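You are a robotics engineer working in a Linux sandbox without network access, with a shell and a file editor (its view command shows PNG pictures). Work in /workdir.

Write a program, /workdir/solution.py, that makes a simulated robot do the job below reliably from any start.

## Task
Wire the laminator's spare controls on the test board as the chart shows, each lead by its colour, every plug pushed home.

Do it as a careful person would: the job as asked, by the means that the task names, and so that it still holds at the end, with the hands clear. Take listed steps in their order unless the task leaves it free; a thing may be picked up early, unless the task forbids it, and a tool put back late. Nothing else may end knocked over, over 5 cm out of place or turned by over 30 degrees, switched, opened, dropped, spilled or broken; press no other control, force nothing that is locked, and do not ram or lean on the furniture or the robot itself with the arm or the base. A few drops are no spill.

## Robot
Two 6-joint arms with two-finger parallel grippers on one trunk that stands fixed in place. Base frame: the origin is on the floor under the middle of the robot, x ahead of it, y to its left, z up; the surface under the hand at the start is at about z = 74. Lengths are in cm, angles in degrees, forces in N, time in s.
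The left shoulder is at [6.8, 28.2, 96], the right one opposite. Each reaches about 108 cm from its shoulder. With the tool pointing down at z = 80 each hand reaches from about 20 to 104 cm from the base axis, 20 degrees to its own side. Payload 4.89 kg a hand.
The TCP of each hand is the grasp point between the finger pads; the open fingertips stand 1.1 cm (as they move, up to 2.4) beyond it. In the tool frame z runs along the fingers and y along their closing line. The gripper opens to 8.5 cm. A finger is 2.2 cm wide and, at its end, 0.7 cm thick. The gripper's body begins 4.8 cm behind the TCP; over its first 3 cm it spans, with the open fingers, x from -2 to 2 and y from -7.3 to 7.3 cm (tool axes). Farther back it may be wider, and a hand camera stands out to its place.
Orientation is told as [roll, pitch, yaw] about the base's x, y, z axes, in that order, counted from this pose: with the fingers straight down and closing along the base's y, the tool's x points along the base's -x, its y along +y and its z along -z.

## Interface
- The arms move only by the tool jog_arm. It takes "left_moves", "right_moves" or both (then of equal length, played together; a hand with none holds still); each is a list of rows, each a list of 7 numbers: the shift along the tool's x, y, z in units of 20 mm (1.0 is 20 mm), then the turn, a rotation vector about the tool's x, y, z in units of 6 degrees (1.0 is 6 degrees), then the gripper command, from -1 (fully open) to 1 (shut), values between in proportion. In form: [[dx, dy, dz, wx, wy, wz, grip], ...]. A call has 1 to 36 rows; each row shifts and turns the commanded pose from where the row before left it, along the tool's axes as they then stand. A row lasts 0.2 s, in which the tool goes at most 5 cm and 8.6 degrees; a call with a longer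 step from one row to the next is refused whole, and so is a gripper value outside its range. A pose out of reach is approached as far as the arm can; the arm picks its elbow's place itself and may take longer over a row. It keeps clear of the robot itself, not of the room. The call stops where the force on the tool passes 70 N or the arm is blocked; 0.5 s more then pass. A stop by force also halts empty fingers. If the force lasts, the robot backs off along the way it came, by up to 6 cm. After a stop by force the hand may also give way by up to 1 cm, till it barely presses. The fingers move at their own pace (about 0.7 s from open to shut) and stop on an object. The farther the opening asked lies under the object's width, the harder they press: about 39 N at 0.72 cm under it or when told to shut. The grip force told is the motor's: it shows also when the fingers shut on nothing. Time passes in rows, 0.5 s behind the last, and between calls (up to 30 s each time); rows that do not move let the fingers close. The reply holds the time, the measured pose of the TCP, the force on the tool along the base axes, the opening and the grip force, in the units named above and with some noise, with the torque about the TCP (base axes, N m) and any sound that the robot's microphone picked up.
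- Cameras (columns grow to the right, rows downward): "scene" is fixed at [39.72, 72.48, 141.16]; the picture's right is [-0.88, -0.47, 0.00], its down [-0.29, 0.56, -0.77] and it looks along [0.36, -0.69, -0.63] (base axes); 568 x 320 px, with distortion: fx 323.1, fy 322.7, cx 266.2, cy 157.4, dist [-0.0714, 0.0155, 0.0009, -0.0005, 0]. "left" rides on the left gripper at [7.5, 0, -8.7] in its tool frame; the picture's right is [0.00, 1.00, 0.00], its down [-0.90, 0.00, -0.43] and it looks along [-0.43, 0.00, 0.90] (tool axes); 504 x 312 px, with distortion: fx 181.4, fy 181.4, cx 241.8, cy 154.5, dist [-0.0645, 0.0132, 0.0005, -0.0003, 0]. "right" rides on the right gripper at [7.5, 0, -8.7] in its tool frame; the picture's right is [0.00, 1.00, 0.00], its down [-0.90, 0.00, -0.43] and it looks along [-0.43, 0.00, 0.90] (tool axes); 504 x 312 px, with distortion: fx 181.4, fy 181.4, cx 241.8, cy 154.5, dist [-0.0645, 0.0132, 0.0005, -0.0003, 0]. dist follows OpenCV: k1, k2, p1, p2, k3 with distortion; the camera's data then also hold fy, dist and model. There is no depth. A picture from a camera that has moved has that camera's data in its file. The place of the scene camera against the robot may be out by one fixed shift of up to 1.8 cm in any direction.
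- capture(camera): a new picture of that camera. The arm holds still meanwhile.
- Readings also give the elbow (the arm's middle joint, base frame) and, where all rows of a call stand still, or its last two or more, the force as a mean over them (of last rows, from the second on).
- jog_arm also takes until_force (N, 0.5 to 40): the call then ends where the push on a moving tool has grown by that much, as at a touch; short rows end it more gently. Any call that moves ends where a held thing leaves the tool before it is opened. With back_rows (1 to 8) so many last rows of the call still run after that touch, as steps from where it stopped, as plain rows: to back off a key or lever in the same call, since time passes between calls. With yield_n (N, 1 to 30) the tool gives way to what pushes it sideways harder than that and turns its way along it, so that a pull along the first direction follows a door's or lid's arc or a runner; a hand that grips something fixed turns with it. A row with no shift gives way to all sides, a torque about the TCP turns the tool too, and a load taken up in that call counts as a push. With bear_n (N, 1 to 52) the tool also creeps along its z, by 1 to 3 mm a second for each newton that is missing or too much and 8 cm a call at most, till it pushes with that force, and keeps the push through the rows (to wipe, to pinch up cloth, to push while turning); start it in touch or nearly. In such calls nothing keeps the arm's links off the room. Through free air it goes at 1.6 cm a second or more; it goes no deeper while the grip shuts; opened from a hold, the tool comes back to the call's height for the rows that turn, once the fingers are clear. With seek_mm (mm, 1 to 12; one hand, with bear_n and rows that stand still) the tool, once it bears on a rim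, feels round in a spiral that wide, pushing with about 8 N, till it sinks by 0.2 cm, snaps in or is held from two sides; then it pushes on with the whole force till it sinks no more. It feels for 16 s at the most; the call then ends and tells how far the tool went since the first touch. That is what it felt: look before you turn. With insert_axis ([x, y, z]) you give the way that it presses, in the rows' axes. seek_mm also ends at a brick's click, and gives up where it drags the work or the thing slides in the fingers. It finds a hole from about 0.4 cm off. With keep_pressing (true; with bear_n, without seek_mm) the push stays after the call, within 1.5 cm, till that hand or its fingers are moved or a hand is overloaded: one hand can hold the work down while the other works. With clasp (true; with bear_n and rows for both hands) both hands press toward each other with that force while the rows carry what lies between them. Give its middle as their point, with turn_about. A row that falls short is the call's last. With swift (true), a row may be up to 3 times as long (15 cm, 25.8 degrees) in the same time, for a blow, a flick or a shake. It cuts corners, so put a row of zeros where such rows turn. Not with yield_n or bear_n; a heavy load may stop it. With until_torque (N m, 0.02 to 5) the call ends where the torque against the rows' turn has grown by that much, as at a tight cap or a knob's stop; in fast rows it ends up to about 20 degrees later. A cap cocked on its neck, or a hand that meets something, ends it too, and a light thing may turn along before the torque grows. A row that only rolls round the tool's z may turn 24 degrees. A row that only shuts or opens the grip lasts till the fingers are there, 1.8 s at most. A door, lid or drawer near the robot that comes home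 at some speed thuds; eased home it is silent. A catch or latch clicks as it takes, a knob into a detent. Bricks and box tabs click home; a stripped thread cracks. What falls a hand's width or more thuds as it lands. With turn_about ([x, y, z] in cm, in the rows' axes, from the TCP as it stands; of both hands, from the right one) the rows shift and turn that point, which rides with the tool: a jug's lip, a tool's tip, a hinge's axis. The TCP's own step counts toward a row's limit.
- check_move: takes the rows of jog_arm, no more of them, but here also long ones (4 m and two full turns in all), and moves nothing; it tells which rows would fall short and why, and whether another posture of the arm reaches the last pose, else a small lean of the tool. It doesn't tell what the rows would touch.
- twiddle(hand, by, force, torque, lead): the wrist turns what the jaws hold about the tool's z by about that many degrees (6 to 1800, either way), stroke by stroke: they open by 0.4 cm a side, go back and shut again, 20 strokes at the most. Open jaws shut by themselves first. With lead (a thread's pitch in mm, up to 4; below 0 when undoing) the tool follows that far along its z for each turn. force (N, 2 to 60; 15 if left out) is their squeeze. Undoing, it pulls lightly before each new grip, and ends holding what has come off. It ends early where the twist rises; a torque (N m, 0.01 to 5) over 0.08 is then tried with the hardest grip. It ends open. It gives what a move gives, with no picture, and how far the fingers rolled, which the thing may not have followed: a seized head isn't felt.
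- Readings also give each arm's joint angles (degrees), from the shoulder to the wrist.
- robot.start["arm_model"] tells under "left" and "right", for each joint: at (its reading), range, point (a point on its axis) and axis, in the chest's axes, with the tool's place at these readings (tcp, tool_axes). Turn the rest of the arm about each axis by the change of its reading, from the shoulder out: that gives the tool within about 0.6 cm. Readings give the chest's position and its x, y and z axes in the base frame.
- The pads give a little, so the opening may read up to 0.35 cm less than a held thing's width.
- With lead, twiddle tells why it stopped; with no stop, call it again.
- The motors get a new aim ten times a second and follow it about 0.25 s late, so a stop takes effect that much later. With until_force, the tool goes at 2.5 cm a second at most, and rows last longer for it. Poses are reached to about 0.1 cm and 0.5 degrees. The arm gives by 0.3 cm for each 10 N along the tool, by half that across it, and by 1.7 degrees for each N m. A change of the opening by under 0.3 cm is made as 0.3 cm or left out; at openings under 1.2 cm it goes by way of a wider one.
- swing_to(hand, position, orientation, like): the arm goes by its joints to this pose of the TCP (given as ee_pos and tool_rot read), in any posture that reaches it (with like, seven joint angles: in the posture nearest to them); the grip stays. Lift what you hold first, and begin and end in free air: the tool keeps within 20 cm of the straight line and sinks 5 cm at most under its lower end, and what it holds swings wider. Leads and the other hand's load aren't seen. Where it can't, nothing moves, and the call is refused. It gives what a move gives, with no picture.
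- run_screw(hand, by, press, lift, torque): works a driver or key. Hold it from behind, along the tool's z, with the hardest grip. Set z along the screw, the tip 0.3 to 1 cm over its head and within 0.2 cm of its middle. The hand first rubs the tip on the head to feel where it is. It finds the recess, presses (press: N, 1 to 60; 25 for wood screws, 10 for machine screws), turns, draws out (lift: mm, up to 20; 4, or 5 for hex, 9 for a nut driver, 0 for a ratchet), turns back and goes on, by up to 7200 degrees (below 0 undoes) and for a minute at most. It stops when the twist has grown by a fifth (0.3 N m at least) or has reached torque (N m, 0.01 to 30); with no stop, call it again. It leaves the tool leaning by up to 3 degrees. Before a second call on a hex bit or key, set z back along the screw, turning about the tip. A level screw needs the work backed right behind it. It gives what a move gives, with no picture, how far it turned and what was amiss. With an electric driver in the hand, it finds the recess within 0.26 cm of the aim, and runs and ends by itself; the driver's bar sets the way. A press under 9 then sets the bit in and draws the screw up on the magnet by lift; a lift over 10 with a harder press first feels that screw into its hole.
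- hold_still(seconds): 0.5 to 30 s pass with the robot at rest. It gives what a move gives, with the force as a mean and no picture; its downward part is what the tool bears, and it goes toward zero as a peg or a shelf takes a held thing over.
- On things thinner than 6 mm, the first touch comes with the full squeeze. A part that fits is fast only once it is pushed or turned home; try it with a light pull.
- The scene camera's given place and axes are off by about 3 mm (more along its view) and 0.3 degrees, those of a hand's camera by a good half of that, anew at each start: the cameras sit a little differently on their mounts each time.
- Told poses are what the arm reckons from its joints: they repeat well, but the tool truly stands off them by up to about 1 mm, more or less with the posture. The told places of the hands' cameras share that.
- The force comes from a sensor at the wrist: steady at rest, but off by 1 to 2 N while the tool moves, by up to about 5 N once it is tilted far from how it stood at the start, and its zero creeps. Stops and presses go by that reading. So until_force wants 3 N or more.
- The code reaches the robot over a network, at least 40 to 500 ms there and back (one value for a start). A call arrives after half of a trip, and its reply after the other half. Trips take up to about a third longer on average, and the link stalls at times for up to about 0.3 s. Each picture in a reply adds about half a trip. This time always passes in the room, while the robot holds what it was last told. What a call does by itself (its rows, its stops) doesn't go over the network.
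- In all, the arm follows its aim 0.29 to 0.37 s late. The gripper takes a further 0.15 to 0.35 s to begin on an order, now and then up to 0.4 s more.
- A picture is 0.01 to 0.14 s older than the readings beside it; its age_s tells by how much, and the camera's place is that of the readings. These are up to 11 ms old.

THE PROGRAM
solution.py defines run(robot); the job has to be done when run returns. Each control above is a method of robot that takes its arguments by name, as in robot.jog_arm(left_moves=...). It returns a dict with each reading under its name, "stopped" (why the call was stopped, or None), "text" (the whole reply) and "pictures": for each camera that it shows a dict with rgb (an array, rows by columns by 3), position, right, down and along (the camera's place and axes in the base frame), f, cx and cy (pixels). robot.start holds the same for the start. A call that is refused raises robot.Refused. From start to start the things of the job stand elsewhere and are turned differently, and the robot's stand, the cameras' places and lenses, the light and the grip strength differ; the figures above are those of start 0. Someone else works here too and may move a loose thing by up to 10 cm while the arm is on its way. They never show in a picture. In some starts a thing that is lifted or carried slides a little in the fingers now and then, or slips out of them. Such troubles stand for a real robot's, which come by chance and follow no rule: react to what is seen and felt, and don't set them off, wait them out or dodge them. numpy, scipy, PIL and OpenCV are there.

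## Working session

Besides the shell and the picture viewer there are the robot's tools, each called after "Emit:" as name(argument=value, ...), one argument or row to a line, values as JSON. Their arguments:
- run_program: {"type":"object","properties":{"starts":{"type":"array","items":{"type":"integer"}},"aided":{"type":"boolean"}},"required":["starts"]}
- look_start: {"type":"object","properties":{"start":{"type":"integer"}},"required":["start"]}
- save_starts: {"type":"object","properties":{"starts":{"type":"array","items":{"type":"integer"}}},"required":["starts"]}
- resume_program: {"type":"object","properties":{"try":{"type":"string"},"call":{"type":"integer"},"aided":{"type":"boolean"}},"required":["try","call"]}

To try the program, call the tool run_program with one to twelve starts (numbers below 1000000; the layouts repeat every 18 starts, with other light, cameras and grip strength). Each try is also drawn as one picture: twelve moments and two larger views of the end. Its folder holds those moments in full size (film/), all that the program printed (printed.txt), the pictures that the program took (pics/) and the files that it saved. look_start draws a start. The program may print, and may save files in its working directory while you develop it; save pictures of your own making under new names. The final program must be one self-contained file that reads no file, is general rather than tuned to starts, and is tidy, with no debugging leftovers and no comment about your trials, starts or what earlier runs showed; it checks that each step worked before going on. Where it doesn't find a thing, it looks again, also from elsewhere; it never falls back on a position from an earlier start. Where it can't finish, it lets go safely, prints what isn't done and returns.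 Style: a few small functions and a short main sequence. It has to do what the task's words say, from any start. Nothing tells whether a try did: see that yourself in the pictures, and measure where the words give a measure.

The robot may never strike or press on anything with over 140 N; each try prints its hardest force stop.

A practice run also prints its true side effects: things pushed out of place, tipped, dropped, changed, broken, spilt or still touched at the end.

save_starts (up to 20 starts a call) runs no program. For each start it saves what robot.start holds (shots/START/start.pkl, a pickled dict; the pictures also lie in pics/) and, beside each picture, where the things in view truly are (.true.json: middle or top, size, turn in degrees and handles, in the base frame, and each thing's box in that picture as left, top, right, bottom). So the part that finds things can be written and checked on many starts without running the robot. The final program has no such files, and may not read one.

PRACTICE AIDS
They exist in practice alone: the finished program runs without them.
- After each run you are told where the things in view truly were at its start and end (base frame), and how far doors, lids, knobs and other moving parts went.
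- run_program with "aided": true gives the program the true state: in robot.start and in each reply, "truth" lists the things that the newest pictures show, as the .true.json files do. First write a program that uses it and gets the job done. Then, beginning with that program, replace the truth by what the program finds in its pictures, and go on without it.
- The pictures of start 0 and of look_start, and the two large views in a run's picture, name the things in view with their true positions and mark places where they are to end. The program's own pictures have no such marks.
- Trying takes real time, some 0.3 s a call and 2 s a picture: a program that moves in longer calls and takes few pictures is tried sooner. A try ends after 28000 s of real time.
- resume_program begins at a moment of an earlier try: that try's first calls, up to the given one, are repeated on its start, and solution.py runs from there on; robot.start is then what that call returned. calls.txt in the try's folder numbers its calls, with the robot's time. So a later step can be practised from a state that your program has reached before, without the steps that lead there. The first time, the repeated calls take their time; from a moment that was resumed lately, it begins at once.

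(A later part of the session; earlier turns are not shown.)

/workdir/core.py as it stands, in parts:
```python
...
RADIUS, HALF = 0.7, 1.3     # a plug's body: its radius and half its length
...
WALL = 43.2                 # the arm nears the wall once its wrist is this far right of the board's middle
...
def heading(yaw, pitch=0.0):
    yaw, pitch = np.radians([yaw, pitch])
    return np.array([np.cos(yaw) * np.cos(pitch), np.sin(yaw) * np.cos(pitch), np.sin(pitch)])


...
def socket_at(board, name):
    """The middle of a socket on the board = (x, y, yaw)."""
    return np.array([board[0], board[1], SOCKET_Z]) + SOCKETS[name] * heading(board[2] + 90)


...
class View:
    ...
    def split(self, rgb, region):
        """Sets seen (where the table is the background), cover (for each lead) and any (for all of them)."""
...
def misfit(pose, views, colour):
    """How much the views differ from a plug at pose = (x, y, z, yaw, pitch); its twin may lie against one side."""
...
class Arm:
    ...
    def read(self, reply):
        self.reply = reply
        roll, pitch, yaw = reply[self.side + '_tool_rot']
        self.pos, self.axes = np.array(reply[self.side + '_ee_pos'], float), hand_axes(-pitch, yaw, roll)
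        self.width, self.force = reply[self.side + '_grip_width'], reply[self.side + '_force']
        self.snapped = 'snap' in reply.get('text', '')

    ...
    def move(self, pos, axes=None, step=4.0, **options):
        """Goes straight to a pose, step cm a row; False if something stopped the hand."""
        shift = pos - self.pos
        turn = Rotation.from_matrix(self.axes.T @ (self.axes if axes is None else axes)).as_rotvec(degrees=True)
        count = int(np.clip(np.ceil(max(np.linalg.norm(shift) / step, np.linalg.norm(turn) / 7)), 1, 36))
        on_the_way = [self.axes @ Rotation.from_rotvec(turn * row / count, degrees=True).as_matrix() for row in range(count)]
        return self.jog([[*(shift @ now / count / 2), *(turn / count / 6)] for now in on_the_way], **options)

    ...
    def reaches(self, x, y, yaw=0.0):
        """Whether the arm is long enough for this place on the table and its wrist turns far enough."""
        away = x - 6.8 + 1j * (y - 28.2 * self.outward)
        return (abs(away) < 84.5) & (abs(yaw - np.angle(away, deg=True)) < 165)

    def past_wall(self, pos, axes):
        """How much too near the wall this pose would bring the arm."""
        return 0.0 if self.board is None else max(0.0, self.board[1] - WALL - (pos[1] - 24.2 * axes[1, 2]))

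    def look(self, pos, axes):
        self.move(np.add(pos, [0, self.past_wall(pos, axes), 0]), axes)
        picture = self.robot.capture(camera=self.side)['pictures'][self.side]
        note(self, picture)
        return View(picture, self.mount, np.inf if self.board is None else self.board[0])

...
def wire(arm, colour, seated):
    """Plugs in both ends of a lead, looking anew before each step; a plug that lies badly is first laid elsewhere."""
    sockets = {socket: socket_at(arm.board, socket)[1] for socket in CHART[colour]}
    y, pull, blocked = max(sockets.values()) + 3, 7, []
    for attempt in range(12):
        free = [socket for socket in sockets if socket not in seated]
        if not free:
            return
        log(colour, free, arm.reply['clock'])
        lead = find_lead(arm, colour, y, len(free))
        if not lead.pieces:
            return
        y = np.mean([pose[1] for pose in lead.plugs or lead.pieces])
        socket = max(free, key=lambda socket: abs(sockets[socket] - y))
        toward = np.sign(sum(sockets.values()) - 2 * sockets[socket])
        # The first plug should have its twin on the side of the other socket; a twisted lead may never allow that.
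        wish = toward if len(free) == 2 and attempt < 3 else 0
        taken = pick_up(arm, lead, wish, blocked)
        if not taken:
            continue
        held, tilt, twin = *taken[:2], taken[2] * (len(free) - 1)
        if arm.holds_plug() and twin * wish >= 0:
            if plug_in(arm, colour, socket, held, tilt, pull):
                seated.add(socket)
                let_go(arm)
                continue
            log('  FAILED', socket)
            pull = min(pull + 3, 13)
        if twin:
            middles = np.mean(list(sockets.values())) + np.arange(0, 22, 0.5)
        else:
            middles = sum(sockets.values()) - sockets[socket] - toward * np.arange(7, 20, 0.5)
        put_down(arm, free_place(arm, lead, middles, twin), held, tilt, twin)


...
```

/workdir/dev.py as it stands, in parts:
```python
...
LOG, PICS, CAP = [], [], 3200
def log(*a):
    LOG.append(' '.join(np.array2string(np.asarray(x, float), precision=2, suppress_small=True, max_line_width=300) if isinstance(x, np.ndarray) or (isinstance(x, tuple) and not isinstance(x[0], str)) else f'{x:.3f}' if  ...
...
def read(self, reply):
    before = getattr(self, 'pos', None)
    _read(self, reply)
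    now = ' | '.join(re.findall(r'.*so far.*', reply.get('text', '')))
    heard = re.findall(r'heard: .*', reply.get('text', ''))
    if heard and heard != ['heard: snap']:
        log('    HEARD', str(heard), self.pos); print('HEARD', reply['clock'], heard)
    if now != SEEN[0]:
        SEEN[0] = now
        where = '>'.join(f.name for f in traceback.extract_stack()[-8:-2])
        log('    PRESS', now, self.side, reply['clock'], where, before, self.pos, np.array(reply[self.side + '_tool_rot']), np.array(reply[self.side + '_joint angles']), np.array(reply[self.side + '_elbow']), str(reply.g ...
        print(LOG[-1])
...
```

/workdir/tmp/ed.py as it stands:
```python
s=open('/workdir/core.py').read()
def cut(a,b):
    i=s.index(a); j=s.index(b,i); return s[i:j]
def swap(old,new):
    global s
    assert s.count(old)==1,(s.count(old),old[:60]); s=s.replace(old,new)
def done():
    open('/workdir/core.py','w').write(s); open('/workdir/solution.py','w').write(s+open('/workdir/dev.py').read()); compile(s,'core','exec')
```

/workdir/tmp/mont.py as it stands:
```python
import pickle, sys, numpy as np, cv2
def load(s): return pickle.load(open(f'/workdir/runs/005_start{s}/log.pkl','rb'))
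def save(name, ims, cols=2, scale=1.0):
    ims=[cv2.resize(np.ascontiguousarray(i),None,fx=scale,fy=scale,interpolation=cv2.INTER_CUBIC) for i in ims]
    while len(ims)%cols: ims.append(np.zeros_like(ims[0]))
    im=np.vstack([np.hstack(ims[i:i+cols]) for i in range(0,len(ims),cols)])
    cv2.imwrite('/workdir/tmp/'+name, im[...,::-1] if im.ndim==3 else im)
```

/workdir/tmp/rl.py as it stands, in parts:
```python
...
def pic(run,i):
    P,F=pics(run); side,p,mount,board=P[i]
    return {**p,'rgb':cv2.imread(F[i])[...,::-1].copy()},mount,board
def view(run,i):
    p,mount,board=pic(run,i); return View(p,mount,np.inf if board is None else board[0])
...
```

Emit:
resume_program(
  try="021_start82",
  call=330,
)

```text
start 82: the program ran to its end; ended at 854 s after 0 calls; force stops 0; side effects: black lead b is still touched; picture: runs/025_start82/film.png
truly, at the start (base frame, cm): blue lead middle [70.0, 31.5, 74.3]; blue plug middle [80.6, 33.0, 74.7], turned -97.0 degrees; blue plug middle [79.9, 27.5, 74.7], turned -97.0 degrees; purple lead middle [61.4, 38.0, 74.2]; purple plug middle [71.0, 42.8, 74.7], turned -78.0 degrees; purple plug middle [72.1, 37.4, 74.7], turned -78.0 degrees; red lead middle [66.5, 4.8, 74.6]; red plug middle [74.6, 9.9, 74.8], turned 132.0 degrees; red plug middle [76.6, 5.8, 74.7], turned 90.0 degrees; orange lead middle [68.3, 15.5, 74.3]; orange plug middle [77.8, 19.9, 74.7], turned -81.0 degrees; orange plug middle [78.7, 14.3, 74.7], turned -81.0 degrees; white lead middle [59.8, -17.8, 74.1]; white plug middle [68.2, -11.5, 74.7], turned -69.0 degrees; white plug middle [70.3, -16.7, 74.7], turned -69.0 degrees; yellow lead middle [69.9, -3.6, 74.3]
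truly, at the end (base frame, cm): blue lead middle [66.9, 49.2, 74.3]; blue plug middle [77.2, 53.3, 74.7], turned -81.0 degrees; blue plug middle [77.1, 46.7, 74.7], turned -87.0 degrees; purple lead middle [61.4, 38.0, 74.2]; purple plug middle [71.0, 42.8, 74.7], turned -78.0 degrees; purple plug middle [72.1, 37.4, 74.7], turned -78.0 degrees; red lead middle [66.4, 24.0, 74.6]; red plug middle [75.5, 26.5, 74.8], turned 120.0 degrees; red plug middle [76.3, 24.7, 74.8], turned 82.0 degrees; orange lead middle [68.3, 15.5, 74.3]; orange plug middle [77.8, 19.9, 74.7], turned -81.0 degrees; orange plug middle [78.7, 14.3, 74.7], turned -81.0 degrees; white lead middle [66.8, 4.6, 74.3]; white plug middle [76.9, 8.5, 74.7], turned -81.0 degrees; white plug middle [76.9, 2.5, 74.7], turned -86.0 degrees; yellow lead middle [69.9, -3.7, 74.3]
853.6 ['hardest press of base, trunk or arm so far: 75 N', 'stops so far: 1'] stopped in row 8 (right hand): the force on the tool changed by as much as was asked; the commanded pose now lies on the row's line, as far along as the tool got
left [59.96, 35.99, 103.96] [0.0, 0.1, 0.1] [10.79, 42.02, 138.2] 2.28
right [84.47, -39.71, 79.92] [-0.1, -12.0, 0.1] [36.8, -46.01, 125.0] 1.39
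```

Emit:
resume_program(
  try="021_start82",
  call=218,
)

```text
start 82: the program ran to its end; ended at 602 s after 0 calls; force stops 0; side effects: none; picture: runs/026_start82/film.png
truly, at the start (base frame, cm): blue lead middle [70.0, 31.5, 74.3]; blue plug middle [80.6, 33.0, 74.7], turned -97.0 degrees; blue plug middle [79.9, 27.5, 74.7], turned -97.0 degrees; purple lead middle [61.4, 38.0, 74.2]; purple plug middle [71.0, 42.8, 74.7], turned -78.0 degrees; purple plug middle [72.1, 37.4, 74.7], turned -78.0 degrees; red lead middle [66.5, 4.8, 74.6]; red plug middle [74.6, 9.9, 74.8], turned 132.0 degrees; red plug middle [76.6, 5.8, 74.7], turned 90.0 degrees; orange lead middle [68.3, 15.5, 74.3]; orange plug middle [77.8, 19.9, 74.7], turned -81.0 degrees; orange plug middle [78.7, 14.3, 74.7], turned -81.0 degrees; white lead middle [59.8, -17.8, 74.1]; white plug middle [68.2, -11.5, 74.7], turned -69.0 degrees; white plug middle [70.3, -16.7, 74.7], turned -69.0 degrees; yellow lead middle [69.9, -3.6, 74.3]
truly, at the end (base frame, cm): blue lead middle [66.9, 49.2, 74.3]; blue plug middle [77.2, 53.3, 74.7], turned -81.0 degrees; blue plug middle [77.1, 46.7, 74.7], turned -87.0 degrees; purple lead middle [61.4, 38.0, 74.2]; purple plug middle [71.0, 42.8, 74.7], turned -78.0 degrees; purple plug middle [72.1, 37.4, 74.7], turned -78.0 degrees; red lead middle [66.4, 24.0, 74.6]; red plug middle [75.5, 26.5, 74.8], turned 120.0 degrees; red plug middle [76.3, 24.7, 74.8], turned 82.0 degrees; orange lead middle [68.3, 15.5, 74.3]; orange plug middle [77.8, 19.9, 74.7], turned -81.0 degrees; orange plug middle [78.7, 14.3, 74.7], turned -81.0 degrees; white lead middle [66.8, 4.6, 74.3]; white plug middle [76.9, 8.5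, 74.7], turned -81.0 degrees; white plug middle [76.9, 2.5, 74.7], turned -86.0 degrees; yellow lead middle [69.9, -3.7, 74.3]
601.6 [] None
left [59.98, 36.02, 103.97] [0.0, 0.1, 0.1] [10.8, 41.99, 138.2] 2.28
right [75.96, -28.83, 91.5] [0.1, 0.2, -0.1] [29.89, -41.41, 131.1] 2.31
```

```bash
cd /workdir && cat > solution.py <<'EOF'
def run(robot):
    print([l[:90] for l in robot.start.get('text', '').splitlines() if not l.startswith(('left', 'chest'))])
EOF
```

```text
(no output)
```

Emit:
resume_program(
  try="021_start82",
  call=243,
)

```text
start 82: the program ran to its end; ended at 660 s after 0 calls; force stops 0; side effects: none; picture: runs/027_start82/film.png
truly, at the start (base frame, cm): blue lead middle [70.0, 31.5, 74.3]; blue plug middle [80.6, 33.0, 74.7], turned -97.0 degrees; blue plug middle [79.9, 27.5, 74.7], turned -97.0 degrees; purple lead middle [61.4, 38.0, 74.2]; purple plug middle [71.0, 42.8, 74.7], turned -78.0 degrees; purple plug middle [72.1, 37.4, 74.7], turned -78.0 degrees; red lead middle [66.5, 4.8, 74.6]; red plug middle [74.6, 9.9, 74.8], turned 132.0 degrees; red plug middle [76.6, 5.8, 74.7], turned 90.0 degrees; orange lead middle [68.3, 15.5, 74.3]; orange plug middle [77.8, 19.9, 74.7], turned -81.0 degrees; orange plug middle [78.7, 14.3, 74.7], turned -81.0 degrees; white lead middle [59.8, -17.8, 74.1]; white plug middle [68.2, -11.5, 74.7], turned -69.0 degrees; white plug middle [70.3, -16.7, 74.7], turned -69.0 degrees; yellow lead middle [69.9, -3.6, 74.3]
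truly, at the end (base frame, cm): blue lead middle [66.9, 49.2, 74.3]; blue plug middle [77.2, 53.3, 74.7], turned -81.0 degrees; blue plug middle [77.1, 46.7, 74.7], turned -87.0 degrees; purple lead middle [61.4, 38.0, 74.2]; purple plug middle [71.0, 42.8, 74.7], turned -78.0 degrees; purple plug middle [72.1, 37.4, 74.7], turned -78.0 degrees; red lead middle [66.4, 24.0, 74.6]; red plug middle [75.5, 26.5, 74.8], turned 120.0 degrees; red plug middle [76.3, 24.7, 74.8], turned 82.0 degrees; orange lead middle [68.3, 15.5, 74.3]; orange plug middle [77.8, 19.9, 74.7], turned -81.0 degrees; orange plug middle [78.7, 14.3, 74.7], turned -81.0 degrees; white lead middle [66.8, 4.6, 74.3]; white plug middle [76.9, 8.5, 74.7], turned -81.0 degrees; white plug middle [76.9, 2.5, 74.7], turned -86.0 degrees; yellow lead middle [69.9, -3.7, 74.3]
['clock: 659.5', 'right_ee_pos: [75.99, -22.16, 91.5]', 'right_tool_rot: [-0.1, -0.2, 0.0]', 'right_force: [1.0, -0.1, -0.3]', 'right_torque: [0.02, 0.13, 0.0]', 'right_grip_width: 2.28', 'right_gripper_force: 0.1', 'right_joint angles: [5.2, 36.1, 0.0, 75.9, 112.2, 90.1, 5.3]', 'right_elbow: [30.9, -39.01, 130.3]', "right joints allow a turn about the tool's z of: [170.0, -180.0]"]
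```

Emit:
resume_program(
  try="021_start82",
  call=238,
)

```text
start 82: the program ran to its end; ended at 643 s after 0 calls; force stops 0; side effects: black lead a is still touched; picture: runs/028_start82/film.png
truly, at the start (base frame, cm): blue lead middle [70.0, 31.5, 74.3]; blue plug middle [80.6, 33.0, 74.7], turned -97.0 degrees; blue plug middle [79.9, 27.5, 74.7], turned -97.0 degrees; purple lead middle [61.4, 38.0, 74.2]; purple plug middle [71.0, 42.8, 74.7], turned -78.0 degrees; purple plug middle [72.1, 37.4, 74.7], turned -78.0 degrees; red lead middle [66.5, 4.8, 74.6]; red plug middle [74.6, 9.9, 74.8], turned 132.0 degrees; red plug middle [76.6, 5.8, 74.7], turned 90.0 degrees; orange lead middle [68.3, 15.5, 74.3]; orange plug middle [77.8, 19.9, 74.7], turned -81.0 degrees; orange plug middle [78.7, 14.3, 74.7], turned -81.0 degrees; white lead middle [59.8, -17.8, 74.1]; white plug middle [68.2, -11.5, 74.7], turned -69.0 degrees; white plug middle [70.3, -16.7, 74.7], turned -69.0 degrees; yellow lead middle [69.9, -3.6, 74.3]
truly, at the end (base frame, cm): blue lead middle [66.9, 49.2, 74.3]; blue plug middle [77.2, 53.3, 74.7], turned -81.0 degrees; blue plug middle [77.1, 46.7, 74.7], turned -87.0 degrees; purple lead middle [61.4, 38.0, 74.2]; purple plug middle [71.0, 42.8, 74.7], turned -78.0 degrees; purple plug middle [72.1, 37.4, 74.7], turned -78.0 degrees; red lead middle [66.4, 24.0, 74.6]; red plug middle [75.5, 26.5, 74.8], turned 120.0 degrees; red plug middle [76.3, 24.7, 74.8], turned 82.0 degrees; orange lead middle [68.3, 15.5, 74.3]; orange plug middle [77.8, 19.9, 74.7], turned -81.0 degrees; orange plug middle [78.7, 14.3, 74.7], turned -81.0 degrees; white lead middle [66.8, 4.6, 74.3]; white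 plug middle [76.9, 8.5, 74.7], turned -81.0 degrees; white plug middle [76.9, 2.5, 74.7], turned -86.0 degrees; yellow lead middle [69.9, -3.7, 74.3]
['clock: 642.4', 'right_ee_pos: [84.6, -28.56, 79.91]', 'right_tool_rot: [0.2, -11.6, -0.1]', 'right_force: [-0.5, 0.3, -0.1]', 'right_torque: [-0.05, -0.02, 0.03]', 'right_grip_width: 1.39', 'right_gripper_force: 27.5', 'right_joint angles: [0.0, 48.5, 0.0, 76.6, 136.7, 89.8, 0.1]', 'right_elbow: [37.8, -41.31, 124.2]', "right joints allow a turn about the tool's z of: [170.0, -170.0]", 'stopped in row 8 (right hand): the force on the tool changed by as much as was asked; the ']
```

Emit:
resume_program(
  try="021_start82",
  call=297,
)

```text
start 82: the program ran to its end; ended at 775 s after 0 calls; force stops 0; side effects: black lead b is still touched; picture: runs/029_start82/film.png
truly, at the start (base frame, cm): blue lead middle [70.0, 31.5, 74.3]; blue plug middle [80.6, 33.0, 74.7], turned -97.0 degrees; blue plug middle [79.9, 27.5, 74.7], turned -97.0 degrees; purple lead middle [61.4, 38.0, 74.2]; purple plug middle [71.0, 42.8, 74.7], turned -78.0 degrees; purple plug middle [72.1, 37.4, 74.7], turned -78.0 degrees; red lead middle [66.5, 4.8, 74.6]; red plug middle [74.6, 9.9, 74.8], turned 132.0 degrees; red plug middle [76.6, 5.8, 74.7], turned 90.0 degrees; orange lead middle [68.3, 15.5, 74.3]; orange plug middle [77.8, 19.9, 74.7], turned -81.0 degrees; orange plug middle [78.7, 14.3, 74.7], turned -81.0 degrees; white lead middle [59.8, -17.8, 74.1]; white plug middle [68.2, -11.5, 74.7], turned -69.0 degrees; white plug middle [70.3, -16.7, 74.7], turned -69.0 degrees; yellow lead middle [69.9, -3.6, 74.3]
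truly, at the end (base frame, cm): blue lead middle [66.9, 49.2, 74.3]; blue plug middle [77.2, 53.3, 74.7], turned -81.0 degrees; blue plug middle [77.1, 46.7, 74.7], turned -87.0 degrees; purple lead middle [61.4, 38.0, 74.2]; purple plug middle [71.0, 42.8, 74.7], turned -78.0 degrees; purple plug middle [72.1, 37.4, 74.7], turned -78.0 degrees; red lead middle [66.4, 24.0, 74.6]; red plug middle [75.5, 26.5, 74.8], turned 120.0 degrees; red plug middle [76.3, 24.7, 74.8], turned 82.0 degrees; orange lead middle [68.3, 15.5, 74.3]; orange plug middle [77.8, 19.9, 74.7], turned -81.0 degrees; orange plug middle [78.7, 14.3, 74.7], turned -81.0 degrees; white lead middle [66.8, 4.6, 74.3]; white plug middle [76.9, 8.5, 74.7], turned -81.0 degrees; white plug middle [76.9, 2.5, 74.7], turned -86.0 degrees; yellow lead middle [69.9, -3.7, 74.3]
['clock: 774.4', 'right_ee_pos: [84.48, -39.74, 79.99]', 'right_tool_rot: [-0.2, -11.7, 0.3]', 'right_force: [-0.3, 0.1, -0.5]', 'right_torque: [-0.01, 0.06, 0.05]', 'right_grip_width: 1.36', 'right_gripper_force: 27.5', 'right_joint angles: [-8.7, 46.9, 0.0, 79.5, 138.1, 88.4, -8.8]', 'right_elbow: [36.8, -46.01, 125.0]', "right joints allow a turn about the tool's z of: [180.0, -160.0]", 'stopped in row 7 (right hand): the force on the tool changed by as much as was asked; the ']
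```

```bash
cd /workdir && sed -n 296,330p runs/021_start82/calls.txt | tr '\n' ';'
```

```text
296 771.8 s jog_arm;297 774.4 s jog_arm;298 777.7 s jog_arm;299 782.4 s jog_arm;300 784.1 s jog_arm;301 786.0 s jog_arm;302 788.2 s jog_arm;303 792.4 s jog_arm;304 794.0 s jog_arm;305 800.6 s jog_arm;306 802.3 s jog_arm;307 804.6 s jog_arm;308 812.9 s jog_arm;309 814.4 s jog_arm;310 814.8 s capture;311 817.0 s jog_arm;312 817.4 s capture;313 819.4 s jog_arm;314 819.8 s capture;315 822.5 s jog_arm;316 823.0 s capture;317 825.0 s jog_arm;318 825.4 s capture;319 827.2 s jog_arm;320 827.6 s capture;321 829.8 s jog_arm;322 833.3 s jog_arm;323 835.8 s jog_arm;324 837.5 s jog_arm;325 839.3 s jog_arm;326 842.7 s jog_arm;327 847.0 s jog_arm;328 849.5 s jog_arm;329 850.8 s jog_arm;330 853.6 s jog_arm;
```

Emit:
resume_program(
  try="021_start82",
  call=303,
)

```text
start 82: the program ran to its end; ended at 793 s after 0 calls; force stops 0; side effects: black lead b is still touched; picture: runs/030_start82/film.png
truly, at the start (base frame, cm): blue lead middle [70.0, 31.5, 74.3]; blue plug middle [80.6, 33.0, 74.7], turned -97.0 degrees; blue plug middle [79.9, 27.5, 74.7], turned -97.0 degrees; purple lead middle [61.4, 38.0, 74.2]; purple plug middle [71.0, 42.8, 74.7], turned -78.0 degrees; purple plug middle [72.1, 37.4, 74.7], turned -78.0 degrees; red lead middle [66.5, 4.8, 74.6]; red plug middle [74.6, 9.9, 74.8], turned 132.0 degrees; red plug middle [76.6, 5.8, 74.7], turned 90.0 degrees; orange lead middle [68.3, 15.5, 74.3]; orange plug middle [77.8, 19.9, 74.7], turned -81.0 degrees; orange plug middle [78.7, 14.3, 74.7], turned -81.0 degrees; white lead middle [59.8, -17.8, 74.1]; white plug middle [68.2, -11.5, 74.7], turned -69.0 degrees; white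 plug middle [70.3, -16.7, 74.7], turned -69.0 degrees; yellow lead middle [69.9, -3.6, 74.3]
truly, at the end (base frame, cm): blue lead middle [66.9, 49.2, 74.3]; blue plug middle [77.2, 53.3, 74.7], turned -81.0 degrees; blue plug middle [77.1, 46.7, 74.7], turned -87.0 degrees; purple lead middle [61.4, 38.0, 74.2]; purple plug middle [71.0, 42.8, 74.7], turned -78.0 degrees; purple plug middle [72.1, 37.4, 74.7], turned -78.0 degrees; red lead middle [66.4, 24.0, 74.6]; red plug middle [75.5, 26.5, 74.8], turned 120.0 degrees; red plug middle [76.3, 24.7, 74.8], turned 82.0 degrees; orange lead middle [68.3, 15.5, 74.3]; orange plug middle [77.8, 19.9, 74.7], turned -81.0 degrees; orange plug middle [78.7, 14.3, 74.7], turned -81.0 degrees; white lead middle [66.8, 4.6, 74.3]; white plug middle [76.9, 8.5, 74.7], turned -81.0 degrees; white plug middle [76.9, 2.5, 74.7], turned -86.0 degrees; yellow lead middle [69.9, -3.7, 74.3]
['clock: 792.4', 'right_ee_pos: [76.49, -44.15, 83.2]', 'right_tool_rot: [-0.4, -12.3, 0.9]', 'right_force: [0.8, 0.5, -0.3]', 'right_torque: [-0.05, 0.08, 0.01]', 'right_grip_width: 1.36', 'right_gripper_force: 27.7', 'right_joint angles: [-13.9, 35.4, 0.0, 95.9, 143.3, 87.1, -14.4]', 'right_elbow: [30.1, -47.22, 130.58]', "right joints allow a turn about the tool's z of: [190.0, -160.0]", 'the right forearm leant on something, up to 66 N', 'hardest press of base, trunk or arm so far: 66 N']
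```

```bash
cd /workdir/tmp && cat > e10.py <<'EOF'
from ed import *
swap('''        """Goes straight to a pose, step cm a row; False if something stopped the hand."""
        shift = pos - self.pos
        turn = Rotation.from_matrix(self.axes.T @ (self.axes if axes is None else axes)).as_rotvec(degrees=True)
''','''        """Goes straight to a pose, step cm a row, but never too near the wall; False if something stopped the hand."""
        axes = self.axes if axes is None else axes
        shift = pos - self.pos + [0, self.past_wall(pos, axes), 0]
        turn = Rotation.from_matrix(self.axes.T @ axes).as_rotvec(degrees=True)
''')
swap("        self.move(np.add(pos, [0, self.past_wall(pos, axes), 0]), axes)\n","        self.move(pos, axes)\n")
swap('''        """Whether the arm is long enough for this place on the table and its wrist turns far enough."""''',
     '''        """Whether the arm's length, its wrist's range and the wall allow this place on the table."""''')
swap("(abs(yaw - np.angle(away, deg=True)) < 165)\n","(abs(yaw - np.angle(away, deg=True)) < 165) & (y > self.board[1] - WALL)\n")
swap("""    y, pull, blocked = max(sockets.values()) + 3, 7, []
    for attempt in range(12):
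""","""    y, pull, relaid, blocked = max(sockets.values()) + 3, 7, 0, []
    for _ in range(12):
""")
swap("and attempt < 3 else 0","and relaid < 3 else 0")
swap("""            pull = min(pull + 3, 13)
""","""            pull = min(pull + 3, 13)
        else:
            relaid += 1
""")
done()
EOF
python - <<'EOF'
s=open('/workdir/dev.py').read()
s=s.replace("""    heard = re.findall""","""    for lean in re.findall(r'.*leant.*', reply.get('text', '')):
        log('    LEANT', lean, self.pos); print(LOG[-1])
    heard = re.findall""")
open('/workdir/dev.py','w').write(s)
EOF
python e10.py; cp ../core.py core_v10.py
cat > chk10.py <<'EOF'
from rl import *
import re
for s in (82,81,100,105,106,107,108,109,110,111,112,118):
    run=f'023_start{s}'; out=[]
    for l in open(f'/workdir/runs/{run}/log.txt'):
        if l.startswith('    pic'): last=int(l.split()[1])
        m=re.match(r'check (relay load|heater power) (\S+) (\S+)',l)
        if m:
            v=view(run,last); board=pic(run,last)[2]; place=socket_at(board,m.group(1))
            bodies = place - np.outer(HALF + np.arange(-0.5, 1.5, 0.1), heading(board[2]))
            f=[misfit(np.r_[b,board[2],0],[v],'black') for b in bodies]
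            out.append(f'{m.group(1)[:5]} {float(m.group(2)):.1f}/{m.group(3)} -> {0.1*np.argmin(f)-.5:.1f}/{min(f):.3f}')
    print(s,out[:2])
EOF
python chk10.py
```

```text
82 ['heate 0.1/0.093 -> 0.2/0.080', 'heate 0.2/0.100 -> 0.3/0.083']
81 ['relay -0.2/0.049 -> -0.2/0.049', 'heate -0.4/0.063 -> -0.4/0.063']
100 ['heate -0.2/0.073 -> -0.1/0.066', 'relay -0.2/0.050 -> -0.2/0.050']
105 ['heate -0.3/0.064 -> -0.3/0.063', 'relay -0.2/0.050 -> -0.2/0.048']
106 ['relay -0.3/0.056 -> -0.3/0.056', 'heate -0.4/0.058 -> -0.4/0.058']
107 ['heate -0.3/0.065 -> -0.3/0.065', 'relay -0.3/0.053 -> -0.3/0.053']
108 ['relay -0.3/0.061 -> -0.3/0.059', 'heate -0.4/0.068 -> -0.4/0.067']
109 ['heate -0.2/0.057 -> -0.2/0.057', 'relay -0.3/0.083 -> -0.3/0.083']
110 ['relay -0.3/0.051 -> -0.2/0.049', 'heate -0.4/0.076 -> -0.3/0.074']
111 ['relay -0.3/0.060 -> -0.2/0.052', 'heate -0.5/0.085 -> -0.3/0.074']
112 ['relay -0.2/0.044 -> -0.2/0.044', 'heate -0.4/0.077 -> -0.4/0.076']
118 ['relay -0.2/0.054 -> -0.1/0.047', 'heate -0.3/0.065 -> -0.2/0.057']
```

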